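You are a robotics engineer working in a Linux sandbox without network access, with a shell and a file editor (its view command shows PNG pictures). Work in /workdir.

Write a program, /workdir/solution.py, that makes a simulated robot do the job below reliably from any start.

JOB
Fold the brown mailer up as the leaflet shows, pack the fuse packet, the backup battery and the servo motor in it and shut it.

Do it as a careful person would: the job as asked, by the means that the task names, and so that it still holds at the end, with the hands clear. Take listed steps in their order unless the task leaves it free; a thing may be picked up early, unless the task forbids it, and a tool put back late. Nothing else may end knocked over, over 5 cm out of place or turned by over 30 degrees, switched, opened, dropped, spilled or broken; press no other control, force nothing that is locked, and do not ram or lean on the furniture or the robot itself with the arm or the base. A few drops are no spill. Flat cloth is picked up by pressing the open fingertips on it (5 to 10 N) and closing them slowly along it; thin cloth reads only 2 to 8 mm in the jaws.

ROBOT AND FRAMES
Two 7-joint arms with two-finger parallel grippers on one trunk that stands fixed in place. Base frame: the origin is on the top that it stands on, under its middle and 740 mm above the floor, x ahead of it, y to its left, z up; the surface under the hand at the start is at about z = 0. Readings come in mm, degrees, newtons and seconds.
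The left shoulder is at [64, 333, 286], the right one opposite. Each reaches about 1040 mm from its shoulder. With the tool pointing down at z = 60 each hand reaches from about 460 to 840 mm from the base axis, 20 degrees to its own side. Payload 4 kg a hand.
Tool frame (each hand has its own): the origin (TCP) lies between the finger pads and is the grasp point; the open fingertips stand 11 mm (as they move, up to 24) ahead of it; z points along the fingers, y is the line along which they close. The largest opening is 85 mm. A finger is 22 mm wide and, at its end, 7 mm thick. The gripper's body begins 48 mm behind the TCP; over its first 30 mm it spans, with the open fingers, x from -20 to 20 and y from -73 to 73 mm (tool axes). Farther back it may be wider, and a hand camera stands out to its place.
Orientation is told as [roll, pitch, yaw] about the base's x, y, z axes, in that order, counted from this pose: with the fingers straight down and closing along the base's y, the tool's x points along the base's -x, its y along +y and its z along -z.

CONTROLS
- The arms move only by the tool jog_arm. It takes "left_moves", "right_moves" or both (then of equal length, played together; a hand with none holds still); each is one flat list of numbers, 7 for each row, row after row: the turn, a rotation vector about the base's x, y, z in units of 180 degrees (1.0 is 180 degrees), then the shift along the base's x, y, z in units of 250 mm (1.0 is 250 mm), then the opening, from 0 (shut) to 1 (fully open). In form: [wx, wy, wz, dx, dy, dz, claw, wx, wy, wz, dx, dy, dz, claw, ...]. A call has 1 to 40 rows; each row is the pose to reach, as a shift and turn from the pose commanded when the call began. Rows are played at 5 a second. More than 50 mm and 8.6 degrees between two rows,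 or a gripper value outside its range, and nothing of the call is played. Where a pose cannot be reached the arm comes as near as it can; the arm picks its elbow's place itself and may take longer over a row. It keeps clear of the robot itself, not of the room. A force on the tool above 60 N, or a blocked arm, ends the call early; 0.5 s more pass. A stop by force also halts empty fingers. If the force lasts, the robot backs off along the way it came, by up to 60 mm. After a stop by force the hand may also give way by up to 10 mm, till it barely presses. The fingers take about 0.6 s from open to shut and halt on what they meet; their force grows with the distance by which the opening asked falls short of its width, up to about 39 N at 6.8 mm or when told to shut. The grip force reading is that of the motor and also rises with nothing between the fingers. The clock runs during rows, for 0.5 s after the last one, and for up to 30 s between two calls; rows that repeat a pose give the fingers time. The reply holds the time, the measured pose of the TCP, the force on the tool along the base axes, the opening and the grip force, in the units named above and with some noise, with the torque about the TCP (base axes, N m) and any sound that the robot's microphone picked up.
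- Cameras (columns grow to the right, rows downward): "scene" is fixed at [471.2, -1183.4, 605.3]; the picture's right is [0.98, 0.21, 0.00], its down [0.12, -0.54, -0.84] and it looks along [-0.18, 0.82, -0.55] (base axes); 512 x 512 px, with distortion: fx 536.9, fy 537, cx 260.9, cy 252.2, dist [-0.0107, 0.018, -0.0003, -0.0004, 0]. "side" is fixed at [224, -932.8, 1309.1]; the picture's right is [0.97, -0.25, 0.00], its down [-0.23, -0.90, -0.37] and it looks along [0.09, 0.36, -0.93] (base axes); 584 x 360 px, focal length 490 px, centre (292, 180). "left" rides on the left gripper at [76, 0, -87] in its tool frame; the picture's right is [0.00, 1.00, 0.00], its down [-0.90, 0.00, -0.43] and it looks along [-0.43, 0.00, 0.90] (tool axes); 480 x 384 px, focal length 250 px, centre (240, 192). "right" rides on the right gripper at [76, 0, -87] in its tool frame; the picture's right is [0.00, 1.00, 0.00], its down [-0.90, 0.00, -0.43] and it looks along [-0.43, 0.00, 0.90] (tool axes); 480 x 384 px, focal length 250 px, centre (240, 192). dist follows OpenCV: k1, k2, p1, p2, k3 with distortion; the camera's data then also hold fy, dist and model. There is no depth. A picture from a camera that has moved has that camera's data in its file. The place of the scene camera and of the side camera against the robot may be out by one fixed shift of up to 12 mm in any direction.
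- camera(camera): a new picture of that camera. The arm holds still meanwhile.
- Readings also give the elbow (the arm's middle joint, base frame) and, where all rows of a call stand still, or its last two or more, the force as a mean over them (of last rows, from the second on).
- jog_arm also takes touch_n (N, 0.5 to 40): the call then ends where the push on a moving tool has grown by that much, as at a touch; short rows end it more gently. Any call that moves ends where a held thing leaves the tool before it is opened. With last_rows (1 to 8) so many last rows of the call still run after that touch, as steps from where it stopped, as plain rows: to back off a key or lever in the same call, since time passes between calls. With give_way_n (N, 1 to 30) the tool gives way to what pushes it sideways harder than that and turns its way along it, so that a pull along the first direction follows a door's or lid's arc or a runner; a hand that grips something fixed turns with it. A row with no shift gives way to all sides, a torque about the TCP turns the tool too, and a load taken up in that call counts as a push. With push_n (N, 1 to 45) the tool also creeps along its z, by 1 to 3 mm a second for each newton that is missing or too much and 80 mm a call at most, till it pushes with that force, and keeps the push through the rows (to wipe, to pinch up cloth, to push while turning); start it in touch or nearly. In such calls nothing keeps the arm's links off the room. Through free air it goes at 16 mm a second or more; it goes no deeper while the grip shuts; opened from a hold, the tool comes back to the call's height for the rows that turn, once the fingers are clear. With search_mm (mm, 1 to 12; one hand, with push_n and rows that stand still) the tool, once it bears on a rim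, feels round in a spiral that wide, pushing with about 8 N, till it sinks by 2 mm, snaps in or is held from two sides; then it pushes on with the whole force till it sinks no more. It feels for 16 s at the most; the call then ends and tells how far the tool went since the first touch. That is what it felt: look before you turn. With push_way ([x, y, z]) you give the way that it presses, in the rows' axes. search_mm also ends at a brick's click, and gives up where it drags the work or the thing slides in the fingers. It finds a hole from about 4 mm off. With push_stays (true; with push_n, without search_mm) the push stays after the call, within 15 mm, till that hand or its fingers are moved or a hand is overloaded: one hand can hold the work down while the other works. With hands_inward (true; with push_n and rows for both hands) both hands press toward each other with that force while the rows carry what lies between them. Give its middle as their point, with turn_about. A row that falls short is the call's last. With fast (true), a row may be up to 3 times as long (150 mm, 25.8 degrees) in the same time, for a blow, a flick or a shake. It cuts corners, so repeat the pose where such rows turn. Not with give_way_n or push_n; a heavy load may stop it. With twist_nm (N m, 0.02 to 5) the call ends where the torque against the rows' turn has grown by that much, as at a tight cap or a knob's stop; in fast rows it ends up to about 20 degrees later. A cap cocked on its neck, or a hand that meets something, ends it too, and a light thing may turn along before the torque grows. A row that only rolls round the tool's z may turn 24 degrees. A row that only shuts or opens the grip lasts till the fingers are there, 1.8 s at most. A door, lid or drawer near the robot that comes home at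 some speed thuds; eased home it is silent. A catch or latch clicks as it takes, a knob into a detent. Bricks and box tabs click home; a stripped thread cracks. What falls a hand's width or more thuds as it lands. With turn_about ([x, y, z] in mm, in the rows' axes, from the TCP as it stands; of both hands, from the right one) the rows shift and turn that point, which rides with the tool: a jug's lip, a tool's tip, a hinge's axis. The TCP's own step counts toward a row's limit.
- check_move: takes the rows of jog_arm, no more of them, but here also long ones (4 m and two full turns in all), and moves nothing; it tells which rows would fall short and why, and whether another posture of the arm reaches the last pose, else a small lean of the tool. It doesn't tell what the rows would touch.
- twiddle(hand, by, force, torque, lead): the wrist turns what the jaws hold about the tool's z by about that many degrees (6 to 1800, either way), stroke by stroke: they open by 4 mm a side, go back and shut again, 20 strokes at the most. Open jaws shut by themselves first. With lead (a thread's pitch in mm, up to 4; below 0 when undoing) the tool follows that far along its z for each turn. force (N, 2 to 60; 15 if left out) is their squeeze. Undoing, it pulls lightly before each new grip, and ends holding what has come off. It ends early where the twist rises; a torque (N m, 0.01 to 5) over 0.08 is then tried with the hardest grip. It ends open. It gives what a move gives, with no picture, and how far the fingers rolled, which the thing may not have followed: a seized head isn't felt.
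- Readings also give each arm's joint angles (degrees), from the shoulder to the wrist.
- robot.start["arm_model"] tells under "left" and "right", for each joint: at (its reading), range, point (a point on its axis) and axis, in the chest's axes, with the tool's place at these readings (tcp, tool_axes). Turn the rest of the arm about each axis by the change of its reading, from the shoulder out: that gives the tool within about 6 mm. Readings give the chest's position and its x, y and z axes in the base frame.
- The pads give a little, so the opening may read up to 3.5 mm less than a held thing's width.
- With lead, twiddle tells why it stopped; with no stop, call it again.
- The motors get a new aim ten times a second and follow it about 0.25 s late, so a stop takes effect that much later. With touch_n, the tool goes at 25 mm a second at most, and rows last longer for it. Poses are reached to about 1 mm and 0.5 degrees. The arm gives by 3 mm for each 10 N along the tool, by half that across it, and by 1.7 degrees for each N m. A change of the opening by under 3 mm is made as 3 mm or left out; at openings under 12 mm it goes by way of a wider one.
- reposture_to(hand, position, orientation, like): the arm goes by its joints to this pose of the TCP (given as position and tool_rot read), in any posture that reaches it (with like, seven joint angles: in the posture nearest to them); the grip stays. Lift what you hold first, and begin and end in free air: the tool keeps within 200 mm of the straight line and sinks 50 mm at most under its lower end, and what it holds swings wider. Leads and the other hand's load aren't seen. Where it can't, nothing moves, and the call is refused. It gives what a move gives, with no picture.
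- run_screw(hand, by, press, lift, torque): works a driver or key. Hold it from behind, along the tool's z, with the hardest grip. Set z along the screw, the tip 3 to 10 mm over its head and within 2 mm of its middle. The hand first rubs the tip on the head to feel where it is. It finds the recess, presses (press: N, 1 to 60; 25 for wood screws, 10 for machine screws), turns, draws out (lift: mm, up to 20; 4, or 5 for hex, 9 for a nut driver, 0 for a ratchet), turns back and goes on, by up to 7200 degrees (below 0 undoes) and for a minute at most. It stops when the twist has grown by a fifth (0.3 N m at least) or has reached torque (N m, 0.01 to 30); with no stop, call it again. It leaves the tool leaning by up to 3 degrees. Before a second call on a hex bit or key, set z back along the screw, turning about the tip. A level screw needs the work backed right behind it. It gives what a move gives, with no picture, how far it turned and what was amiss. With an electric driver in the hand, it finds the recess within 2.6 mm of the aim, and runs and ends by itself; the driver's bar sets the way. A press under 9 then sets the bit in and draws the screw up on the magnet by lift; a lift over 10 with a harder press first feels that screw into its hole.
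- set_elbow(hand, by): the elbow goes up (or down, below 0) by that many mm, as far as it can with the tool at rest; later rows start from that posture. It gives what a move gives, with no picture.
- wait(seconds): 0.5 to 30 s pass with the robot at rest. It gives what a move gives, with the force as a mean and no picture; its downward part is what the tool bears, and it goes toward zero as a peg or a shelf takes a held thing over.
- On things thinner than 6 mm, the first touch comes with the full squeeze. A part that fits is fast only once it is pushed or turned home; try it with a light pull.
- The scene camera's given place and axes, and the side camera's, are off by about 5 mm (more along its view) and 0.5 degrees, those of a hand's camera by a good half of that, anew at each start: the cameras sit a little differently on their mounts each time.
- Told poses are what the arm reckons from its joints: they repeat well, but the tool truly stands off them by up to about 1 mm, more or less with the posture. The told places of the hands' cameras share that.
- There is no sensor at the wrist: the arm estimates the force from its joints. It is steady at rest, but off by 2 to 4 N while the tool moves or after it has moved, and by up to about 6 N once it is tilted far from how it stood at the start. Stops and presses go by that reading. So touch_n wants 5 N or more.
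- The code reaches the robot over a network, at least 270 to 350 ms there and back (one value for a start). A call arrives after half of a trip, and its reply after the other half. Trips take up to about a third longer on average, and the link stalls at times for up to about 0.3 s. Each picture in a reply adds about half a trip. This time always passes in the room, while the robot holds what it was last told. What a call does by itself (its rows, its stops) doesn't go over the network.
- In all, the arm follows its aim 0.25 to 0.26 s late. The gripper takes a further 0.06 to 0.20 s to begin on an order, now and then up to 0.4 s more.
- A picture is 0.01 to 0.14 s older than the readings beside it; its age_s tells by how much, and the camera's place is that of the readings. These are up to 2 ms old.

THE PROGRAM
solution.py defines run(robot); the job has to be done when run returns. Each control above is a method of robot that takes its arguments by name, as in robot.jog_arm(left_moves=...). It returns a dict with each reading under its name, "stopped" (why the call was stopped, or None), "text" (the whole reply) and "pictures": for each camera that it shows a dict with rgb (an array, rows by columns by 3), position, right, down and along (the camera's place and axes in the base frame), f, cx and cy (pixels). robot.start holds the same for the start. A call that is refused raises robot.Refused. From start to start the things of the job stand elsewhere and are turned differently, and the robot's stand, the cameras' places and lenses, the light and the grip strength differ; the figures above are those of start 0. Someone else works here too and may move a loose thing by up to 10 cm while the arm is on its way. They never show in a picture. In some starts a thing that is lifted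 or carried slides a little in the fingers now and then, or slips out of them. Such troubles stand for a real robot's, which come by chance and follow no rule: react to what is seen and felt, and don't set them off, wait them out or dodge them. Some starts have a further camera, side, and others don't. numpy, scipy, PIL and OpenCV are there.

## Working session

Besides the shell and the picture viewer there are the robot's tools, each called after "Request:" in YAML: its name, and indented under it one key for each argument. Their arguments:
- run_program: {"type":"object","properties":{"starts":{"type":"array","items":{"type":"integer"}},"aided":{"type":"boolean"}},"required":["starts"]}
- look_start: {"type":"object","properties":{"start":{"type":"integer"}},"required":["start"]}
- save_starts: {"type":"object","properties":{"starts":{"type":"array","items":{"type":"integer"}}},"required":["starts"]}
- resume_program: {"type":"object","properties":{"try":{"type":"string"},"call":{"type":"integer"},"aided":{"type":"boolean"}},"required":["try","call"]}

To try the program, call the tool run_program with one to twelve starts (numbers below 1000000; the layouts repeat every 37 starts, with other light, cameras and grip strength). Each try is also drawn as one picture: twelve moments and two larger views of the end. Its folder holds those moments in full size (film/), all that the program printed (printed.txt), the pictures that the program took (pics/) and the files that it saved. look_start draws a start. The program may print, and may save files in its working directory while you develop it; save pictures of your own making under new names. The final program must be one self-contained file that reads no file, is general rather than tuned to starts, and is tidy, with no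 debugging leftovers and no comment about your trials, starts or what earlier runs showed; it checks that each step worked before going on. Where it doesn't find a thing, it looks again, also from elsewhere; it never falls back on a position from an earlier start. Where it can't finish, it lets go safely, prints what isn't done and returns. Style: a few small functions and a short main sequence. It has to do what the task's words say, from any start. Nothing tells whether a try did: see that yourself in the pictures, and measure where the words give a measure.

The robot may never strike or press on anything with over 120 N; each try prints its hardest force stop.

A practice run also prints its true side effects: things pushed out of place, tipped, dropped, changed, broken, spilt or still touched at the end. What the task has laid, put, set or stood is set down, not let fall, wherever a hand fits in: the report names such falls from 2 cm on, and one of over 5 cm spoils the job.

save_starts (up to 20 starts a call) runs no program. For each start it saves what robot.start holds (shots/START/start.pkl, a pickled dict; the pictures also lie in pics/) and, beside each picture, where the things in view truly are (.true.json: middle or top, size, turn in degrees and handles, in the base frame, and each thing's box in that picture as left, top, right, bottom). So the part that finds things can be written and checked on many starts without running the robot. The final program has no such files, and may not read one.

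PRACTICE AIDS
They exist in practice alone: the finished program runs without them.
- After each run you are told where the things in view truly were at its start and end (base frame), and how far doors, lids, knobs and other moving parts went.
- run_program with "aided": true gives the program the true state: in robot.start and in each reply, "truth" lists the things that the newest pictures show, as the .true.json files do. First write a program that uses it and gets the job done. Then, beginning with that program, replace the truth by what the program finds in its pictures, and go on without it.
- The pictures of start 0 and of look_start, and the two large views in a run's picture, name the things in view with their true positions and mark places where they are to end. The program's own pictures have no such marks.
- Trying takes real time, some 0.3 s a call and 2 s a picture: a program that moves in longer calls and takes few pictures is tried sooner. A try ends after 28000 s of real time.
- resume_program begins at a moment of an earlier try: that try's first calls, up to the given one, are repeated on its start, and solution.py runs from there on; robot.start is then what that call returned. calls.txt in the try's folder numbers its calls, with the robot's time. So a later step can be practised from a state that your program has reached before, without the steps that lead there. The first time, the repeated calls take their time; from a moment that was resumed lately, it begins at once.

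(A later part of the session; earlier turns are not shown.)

```bash
cd /workdir && ls && cat build.sh && wc -l core.py sight.py steps.py dev.py && cat core.py
```

```text
allfake.py
build.sh
core.py
dev.py
e1.py
e2.py
e3.py
fake.py
geo.py
lay.py
lib.py
mont.py
old
pics
res.py
runs
seq.py
seq1.py
seq2.py
seq3.py
shots
sight.py
solution.py
start0
steps.py
tab.py
tf2.init
tf2.py
tryfake.py
v
vis.py
vt.py
vt2.py
#!/bin/bash
# build.sh dev|final [extra.py]
if [ "$1" = final ]; then cat core.py sight.py steps.py | grep -v '# dev$' > solution.py; else cat core.py sight.py steps.py dev.py $2 > solution.py; fi
python3 -c "import ast;ast.parse(open('solution.py').read())"
  214 core.py
  211 sight.py
  609 steps.py
   35 dev.py
 1069 total
"""Folds the mailer up, packs the three spares in it and shuts it."""
import re

import cv2
import numpy as np
from scipy.spatial.transform import Rotation

BASES = {'left': np.array([60., 330.]), 'right': np.array([60., -330.])}
TOOL_DOWN = np.diag([-1., 1., -1.])
FRONT, BACK, RIGHTWARD = -90, 90, 0     # where a hand's camera stands out, in the mailer's frame


class Unfinished(Exception):
    """A step could not be done."""


def spin(degrees):
    c, s = np.cos(np.radians(degrees)), np.sin(np.radians(degrees))
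    return np.array([[c, -s], [s, c]])


def polar(radius, degrees):
    return radius * spin(degrees)[:, 0]


def unit(vector):
    return np.divide(vector, np.linalg.norm(vector))


def wrap(degrees, span=360):
    return (degrees + span / 2) % span - span / 2


class Frame:
    """A place and a turn on the table. The mailer's u runs along it, its v toward the lid."""

    def __init__(self, x, y, yaw):
        self.xy, self.yaw = np.array([x, y], float), float(yaw)

    def world(self, points):
        points = np.array(points, float)
        points[..., :2] = points[..., :2] @ spin(self.yaw).T + self.xy
        return points

    def local(self, points):
        points = np.array(points, float)
        points[..., :2] = (points[..., :2] - self.xy) @ spin(self.yaw)
        return points

    def way(self, u, v):
        return spin(self.yaw) @ [u, v]

    def pose(self, at, lean=(0, 0), camera=FRONT, claw=0., spot=(0, 0)):
        """A hand's pose: fingertips, lean of the wrist, heading of the camera, opening, and
        the spot at the fingertips, along the tool's x and y, that is meant."""
        return np.r_[self.world(at), self.way(*lean), self.yaw + camera, claw, spot]


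def shifted(pose, way=(0, 0), up=0):
    return pose + np.r_[way, up, np.zeros(6)]


def raised(pose, by):
    return shifted(pose, up=by)


def with_claw(pose, claw):
    return np.r_[pose[:6], claw, pose[7:]]


def finger_reach(claw):
    return 24 - 13 * claw ** 2.2


def tool_of(pose):
    """The TCP's position and axes for a pose."""
    lean = Rotation.from_rotvec(np.radians([-pose[4], pose[3], 0]))
    axes = (lean * Rotation.from_euler('z', pose[5] - 180, degrees=True)).as_matrix() @ TOOL_DOWN
    return pose[:3] - axes @ [*pose[7:], finger_reach(pose[6])], axes


def pose_of(tips, axes, fingers):
    up = -axes[:, 2]
    lean = up[:2] / max(np.hypot(*up[:2]), 1e-9) * np.degrees(np.arccos(min(up[2], 1.)))
    upright = Rotation.from_rotvec(np.radians([lean[1], -lean[0], 0])).apply(axes[:, 0])
    return np.r_[tips, lean, np.degrees(np.arctan2(upright[1], upright[0])), fingers]


def swung(pose, hinge, way, degrees):
    """The pose turned about a level hinge."""
    turn = Rotation.from_rotvec(np.radians(degrees) * np.r_[way, 0])
    return pose_of(hinge + turn.apply(pose[:3] - hinge), turn.as_matrix() @ tool_of(pose)[1], pose[6:])


class Arms:
    """Moves both hands through poses and keeps the newest readings."""

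    def __init__(self, robot):
        self.robot, self.reply = robot, robot.start
        self.aim = {hand: self.measured(hand, [min(1., self.gap(hand) / 85), 0, 0]) for hand in BASES}
        self.mounts = {hand: np.zeros(7) for hand in BASES}
        self.clicks = 0

    def gap(self, hand):
        return self.reply[hand + '_finger_gap']

    def measured(self, hand, fingers=None):
        claw, *spot = fingers or self.aim[hand][6:]
        turn = Rotation.from_euler('xyz', self.reply[hand + '_tool_rot'], degrees=True)
        axes = turn.as_matrix() @ TOOL_DOWN
        tips = self.reply[hand + '_position'] + axes @ [*spot, finger_reach(claw)]
        return self.unwound(hand, pose_of(tips, axes, [claw, *spot]))

    @staticmethod
    def unwound(hand, pose):
        """The same pose, counted so that the wrist never turns through its stop on the way there."""
        way = pose[:2] + 5 * pose[3:5] - BASES[hand]
        away = np.degrees(np.arctan2(way[1], way[0]))
        return np.r_[pose[:5], away + wrap(pose[5] - away), pose[6:]]

    def rows(self, paths, step, turn):
        rows = {hand: [self.aim[hand]] for hand in paths}
        for i in range(max(map(len, paths.values()))):
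            legs = {hand: (rows[hand][-1], self.unwound(hand, path[min(i, len(path) - 1)]))
                    for hand, path in paths.items()}
            count = 1
            for a, b in legs.values():
                swing = np.hypot(np.linalg.norm(b[3:5] - a[3:5]), b[5] - a[5]) * 1.1
                shift = np.linalg.norm(b[:3] - a[:3]) + np.linalg.norm(b[7:] - a[7:]) + .3 * swing
                count = max(count, int(np.ceil(shift / step)), int(np.ceil(swing / turn)))
            for hand, (a, b) in legs.items():
                rows[hand] += list(np.linspace(a, b, count + 1)[1:])
        return {hand: poses[1:] for hand, poses in rows.items()}

    def play(self, rows, **options):
        moves = {}
        for hand, poses in rows.items():
            place, axes = tool_of(self.aim[hand])
            moves[hand + '_moves'] = flat = []
            for pose in poses:
                p, a = tool_of(pose)
                row = np.r_[Rotation.from_matrix(a @ axes.T).as_rotvec() / np.pi, (p - place) / 250]
                flat += [float(x) for x in row] + [float(np.clip(pose[6], 0, 1))]
            self.aim[hand] = pose
        self.reply = self.robot.jog_arm(**moves, **options)
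        self.clicks += self.reply['text'].count('click')
        stopped = self.reply['stopped'] or ('out of reach' if 'out of reach' in self.reply['text'] else None)
        for hand in rows:
            if stopped or 'push_n' in options:
                self.aim[hand] = self.measured(hand)
        return stopped

    def move(self, paths, step=40., turn=8., rest=0, loaded=False, **options):
        """Plays the hands' paths together. Tells whether a touch, or a load that slipped out, ended the move.
        Card that comes off the fingers doesn't end it."""
        rows = {hand: poses + poses[-1:] * rest for hand, poses in self.rows(paths, step, turn).items()}
        while all(rows.values()):
            stopped = self.play({hand: poses[:40] for hand, poses in rows.items()}, **options)
            emptied = 'left the tool' in self.reply['text']
            if not stopped:
                rows = {hand: poses[40:] for hand, poses in rows.items()}
            elif emptied and not loaded:
                row = int(re.search(r'stopped in row (\d+)', self.reply['text'])[1])
                rows = self.rows({hand: poses[row - 1:] for hand, poses in rows.items()}, step, turn)
            elif emptied or 'touch_n' in options:
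                return True
            else:
                raise Unfinished(f'a hand was held up ({stopped})')
        return False

    def go(self, hand, *path, **options):
        return self.move({hand: path}, **options)

    def travel(self, paths, **options):
        """A move that ends in free air; what the arms then read is taken as their place."""
        self.move(paths, **options)
        for hand in paths:
            self.aim[hand] = self.measured(hand)

    def fly(self, hand, *path, **options):
        self.travel({hand: path}, **options)

    def touch(self, hand, depth=14):
        """Goes down until the fingertips bear on something, and tells whether they did."""
        return self.go(hand, raised(self.aim[hand], -depth), touch_n=6, step=3.5)

    def pin(self, hand, force=27, brace=(0, 0)):
        """Presses down on what is under the fingertips until this hand moves again.
        The arm's give is allowed for, so that the fingers drag only as hard as brace asks."""
        if not self.touch(hand):
            raise Unfinished('there was nothing to hold down')
        along = tool_of(self.aim[hand])[1][:, 2]
        give = 1.2 * np.eye(3) - .6 * np.outer(along, along)
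        aside = (give @ [*brace, -force])[:2]
        self.go(hand, shifted(self.aim[hand], aside, -force / 2), step=8, rest=5,
                push_n=force, push_stays=True, push_way=[0, 0, -1])
        self.aim[hand] = shifted(self.aim[hand], aside, -force)

    def unpin(self, hand, *path):
        self.fly(hand, raised(self.measured(hand), 4), *path, step=25)

    def repose(self, hand, joints):
        """Brings the arm into the posture nearest to joints, with the hand where it is."""
        self.reply = self.robot.reposture_to(hand=hand, position=self.reply[hand + '_position'],
                                             orientation=self.reply[hand + '_tool_rot'], like=joints)
        self.aim[hand] = self.measured(hand)

    def wait(self, seconds):
        self.reply = self.robot.wait(seconds=seconds)

    def view(self, hand, *path):
        """What the hand's camera sees at the end of path."""
        self.fly(hand, *path)
        return View(self.robot.camera(camera=hand)['pictures'][hand], self.mounts[hand])
```

```bash
cd /workdir && cat sight.py
```

```text
# ---------------------------------------------------------------- the mailer's shape

SIDES = {-1: 'left', 1: 'right'}


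def cut_out():
    """Each panel of the flat mailer: the panel it hangs on, the way it points from its crease,
    and its outline, which begins on that crease."""
    def whole(*half):
        return [*half, *[(-u, v) for u, v in half[::-1]]]

    panels = {'base': (None, (0, 1), whole((98, -57.5), (98, 57.5))),
              'front': ('base', (0, -1), whole((95, -57.5), (95, -119.5))),
              'back': ('base', (0, 1), whole((95, 57.5), (95, 120.5))),
              'lid': ('back', (0, 1), whole((87, 120.5), (87, 232))),
              'tuck': ('lid', (0, 1), whole((83, 232), (83, 268), (78, 281), (65, 287)))}
    ear = np.array([(95, 60), (148, 60), (148, 100), (123, 115), (95, 117)])
    for side, name in SIDES.items():
        for part, parent, outline in (
                ('front ear', 'front', ear * [1, -1]), ('back ear', 'back', ear),
                ('wing', 'lid', [(87, 122), (107, 131), (122, 144), (134, 160), (141, 173), (141, 204), (87, 223)]),
                ('wall', 'base', [(98, -57.5), (161.3, -57.5), (161.3, 57.5), (98, 57.5)]),
                ('rim', name + ' wall', [(161.3, -57.5), (168, -55), (168, 55), (161.3, 57.5)]),
                ('inner wall', name + ' rim', [(168, -55), (229, -52), (229, 52), (168, 55)])):
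            panels[f'{name} {part}'] = (parent, (side, 0), np.multiply(outline, [side, 1]))
    return {name: (parent, np.cross([*way, 0], [0, 0, 1]), np.c_[outline, np.full(len(outline), 1.5)])
            for name, (parent, way, outline) in panels.items()}


PANELS = cut_out()


def shape(box, folds):
    """The panels' corners in the base frame, with the creases folded by so many degrees."""
    placed, corners = {None: (np.eye(3), np.zeros(3))}, []
    for name, (parent, axis, outline) in PANELS.items():
        turn, shift = placed[parent]
        fold = cv2.Rodrigues(np.radians(folds.get(name, 0.)) * axis)[0]
        turn, shift = placed[name] = turn @ fold, shift + turn @ (outline[0] - fold @ outline[0])
        corners.append(box.world(outline @ turn.T + shift))
    return corners


def edge_weights():
    """Matrices that give points along the panels' edges, and the edges' ways, from all corners."""
    count = sum(len(outline) for *_, outline in PANELS.values())
    points, ways, first = [], [], 0
    for *_, outline in PANELS.values():
        for i in range(len(outline)):
            j = (i + 1) % len(outline)
            a, b = np.eye(count)[[first + i, first + j]]
            for t in np.linspace(0, 1, int(np.linalg.norm(outline[j] - outline[i]) // 5) + 2)[1:-1]:
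                points.append(a + t * (b - a))
                ways.append(b - a)
        first += len(outline)
    return np.array(points), np.array(ways)


EDGE_POINTS, EDGE_WAYS = edge_weights()


# ---------------------------------------------------------------- seeing

OWN_FINGERS = np.array([(0, 372), (150, 278), (195, 270), (210, 212), (270, 212), (285, 270), (330, 278),
                        (480, 372), (480, 384), (0, 384)])


def ramp(x, low, high):
    return np.clip((x - low) / (high - low), 0, 1)


def sample(image, pixels):
    x, y = np.moveaxis(np.float32(pixels), -1, 0)
    return cv2.remap(np.float32(image), x, y, cv2.INTER_LINEAR)


class View:
    """A hand camera's picture, taken with shut fingers, and what in it has the colour of card."""

    def __init__(self, picture, mount):
        self.picture, self.mount = picture, mount
        rgb = cv2.GaussianBlur(np.float32(picture['rgb']), (0, 0), .6) + 2
        self.clear = cv2.fillPoly(np.ones(rgb.shape[:2], np.float32), [OWN_FINGERS], 0)
        pixels = rgb[self.clear > 0]
        self.rgb = rgb / np.median(pixels[pixels[:, 2] > np.percentile(pixels[:, 2], 70)], axis=0)
        r, g, b = np.moveaxis(np.log(self.rgb), -1, 0)
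        self.card = ramp(r - b, .07, .33) * ramp(g - b, 0, .08) * ramp(r - g, -.03, .04) * ramp(r - 2 * g + b, .25, .1)
        self.votes = (2 * self.card - 1) * self.clear * ramp(self.rgb.max(axis=2), .2, .3)

    def pixels(self, points, mount=None):
        """Where points show. The mount's error is a turn (degrees) and a shift in the camera's axes;
        its last number tells by how many pixels card looks larger than it is."""
        mount, picture = self.mount if mount is None else mount, self.picture
        seen = (points - picture['position']) @ np.c_[picture['right'], picture['down'], picture['along']]
        seen = seen @ cv2.Rodrigues(np.radians(mount[:3]))[0] + mount[3:6]
        return seen[..., :2] / np.maximum(seen[..., 2:], 20) * picture['f'] + [picture['cx'] - .5, picture['cy'] - .5]

    def plan(self, image, xy, half, z=0, step=1.):
        """The image as seen from straight above, round xy; rows run along y and columns along x."""
        x, y = np.meshgrid(*[middle + np.arange(-half, half + step / 2, step) for middle in xy])
        return sample(image, self.pixels(np.dstack([x, y, np.full_like(x, z)])))

    def covered(self, corners):
        mask = np.zeros(self.card.shape, np.uint8)
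        for panel in corners:
            cv2.fillPoly(mask, [np.int32(self.pixels(panel) * 16)], 1, shift=4)
        return mask

    def outline(self, corners, reach):
        """For the edge points on the mailer's outline: their numbers, outward normals, the card's edge
        nearest to them along those, and how plain that edge is."""
        points, ways = (weights @ np.vstack(corners) for weights in (EDGE_POINTS, EDGE_WAYS))
        at = self.pixels(points)
        normals = (self.pixels(points + .01 * ways) - at) @ spin(90)
        normals /= np.linalg.norm(normals, axis=1)[:, None] + 1e-9
        inside = sample(self.covered(corners), at[:, None] + [[-2.5], [2.5]] * normals[:, None]) @ [1, -1]
        normals *= np.sign(inside)[:, None]
        offsets = np.arange(-reach - 2, reach + 2.1, .5)
        rays = at[:, None] + offsets[:, None] * normals[:, None]
        card = sample(self.card, rays)
        drops = card[:, :-8] - card[:, 8:]
        best = np.argmax(drops - .01 * abs(offsets[4:-4]), axis=1)
        near = np.take_along_axis(card, best[:, None] + np.arange(9), axis=1)
        plain = near[:, 0] - near[:, -1]
        edge = offsets[best] + np.clip((near - near[:, -1:]).sum(axis=1) / np.maximum(plain, .1) - .5, 0, 8) / 2
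        keep = np.flatnonzero((abs(inside) > .9) & (sample(abs(self.votes) + 4 * self.card * (1 - self.card)
                                                           * self.clear, rays)[:, len(offsets) // 2 + 4:].min(axis=1) > .3))
        return keep, normals[keep], (at + edge[:, None] * normals)[keep], plain[keep]


def search(view, box, folds, turns):
    """The place near box, turned by one of turns, where the mailer's silhouette covers most card."""
    votes, best = view.plan(view.votes, box.xy, 520, step=4), (-np.inf, box)
    for turn in turns:
        frame = Frame(*box.xy, box.yaw + turn)
        silhouette = np.zeros((171, 171), np.float32)
        eye = view.picture['position']
        for panel in shape(frame, folds):
            shadow = eye[:2] + (panel[:, :2] - eye[:2]) * eye[2] / (eye[2] - panel[:, 2:])
            cv2.fillPoly(silhouette, [np.int32((shadow - box.xy + 340) * 4)], 1, shift=4)
        _, score, _, at = cv2.minMaxLoc(cv2.matchTemplate(votes, silhouette, cv2.TM_CCORR))
        best = max(best, (score, Frame(*(box.xy + np.multiply(at, 4) - 180), frame.yaw)), key=lambda x: x[0])
    return best[1]


def scan(view, box, folds, crease):
    """The fold of a crease, within 90 degrees of what is expected, at which the silhouette covers most card."""
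    def score(change):
        return (view.votes * view.covered(shape(box, {**folds, crease: expected + change}))).sum() - 3 * abs(change)

    expected = folds.get(crease, 0)
    return expected + max(range(-min(90, int(expected) + 12), 36, 3), key=score)


def fit(views, box, folds, creases=(), mount=False):
    """Lays the mailer's outline on the card's edges in the views. Gives its place, its folds with the named
    creases measured, and the share of the outline that matches. With mount, the camera's seat is measured too."""
    def unpack(x):
        return Frame(*x[:3]), {**folds, **dict(zip(creases, x[10:]))}

    def misfit(x):
        points = EDGE_POINTS @ np.vstack(shape(*unpack(x)))
        return np.concatenate([((view.pixels(points[numbers], x[3:10]) - edges) * normals).sum(axis=1) + x[9]
                               for view, (numbers, normals, edges, _) in zip(views, found)])

    x = start = np.r_[box.xy, box.yaw, views[0].mount, [folds.get(name, 0.) for name in creases]]
    leeway = np.r_[30, 30, 10, np.array([.1, .1, .1, 1, 1, 1, .2]) * (1 if mount else 1e-3), np.full(len(creases), 10)]
    for reach in (10, 6, 4, 3):
        found = [view.outline(shape(*unpack(x)), reach) for view in views]
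        plain = np.concatenate([edges[3] for edges in found]) > .45
        for _ in range(4):
            errors = misfit(x)
            slopes = np.column_stack([(misfit(x + .01 * e) - errors) * 100 for e in np.eye(len(x))])
            weighted = slopes.T * plain / (1 + (errors * 4 / reach) ** 2)
            x = x - np.linalg.solve(weighted @ slopes + np.diag(leeway ** -2.),
                                    weighted @ errors + (x - start) / leeway ** 2)
        if mount:
            views[0].mount[:] = x[3:10]
    return *unpack(x), np.sum(plain & (abs(misfit(x)) < 1.5)) / max(len(plain), 100)


# What the top of each thing looks like, as patches: colour, weight, length, width, offset across.
LOOKS = {'fuse packet': [('red', 2, 62, 13, 11.5), ('red', -1, 74, 25, 11.5),
                         ('dark', 1.6, 29, 9, -12), ('dark', -.8, 58, 9, -12)],
         'backup battery': [('green', 1.5, 52, 33, 0), ('green', -2, 41, 19, 0), ('green', -.5, 64, 45, 0)],
         'servo motor': [('blue', 2, 31, 23, 0), ('blue', -1, 45, 37, 0)]}
CORNERS = np.array([(-.5, -.5), (.5, -.5), (.5, .5), (-.5, .5)])


def find_thing(view, name, xy, half=130, top=17):
    """How well a thing's top shows within half of xy, from 0 to 1, and where, with u along its length."""
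    step = half / 130
    r, g, b = np.moveaxis(np.log(view.rgb), -1, 0)
    colours = {'red': ramp(r - 2 * g + b, .06, .22) * ramp(r - b, 0, .1), 'green': ramp(g - np.maximum(r, b), .05, .25),
               'blue': ramp(b - r, .25, .6) * ramp(b - g, .1, .25), 'dark': ramp(g, -.1, -.7)}
    seen = view.clear * ramp(view.rgb.max(axis=2), .08, .14)
    plans = {colour: view.plan(colours[colour] * seen, xy, half, top, step) for colour, *_ in LOOKS[name]}
    size, best = int(42 / step), (0, None)
    for yaw in range(0, 360, 3):
        grid = Frame(0, 0, yaw).local(np.mgrid[-size:size + 1, -size:size + 1].T * step)
        patterns = dict.fromkeys(plans, 0)
        for colour, weight, length, width, across in LOOKS[name]:
            inside = ramp(abs(grid - [0, across]) - [length / 2, width / 2], step / 2, -step / 2).prod(axis=2)
            patterns[colour] = patterns[colour] + weight * np.float32(inside)
        match = sum(cv2.matchTemplate(plans[colour], patterns[colour], cv2.TM_CCORR) for colour in plans)
        _, score, _, at = cv2.minMaxLoc(match / sum(p[p > 0].sum() for p in patterns.values()))
        if score > best[0]:
            best = score, Frame(*(xy + (np.add(at, size)) * step - half), yaw)
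    return best
```

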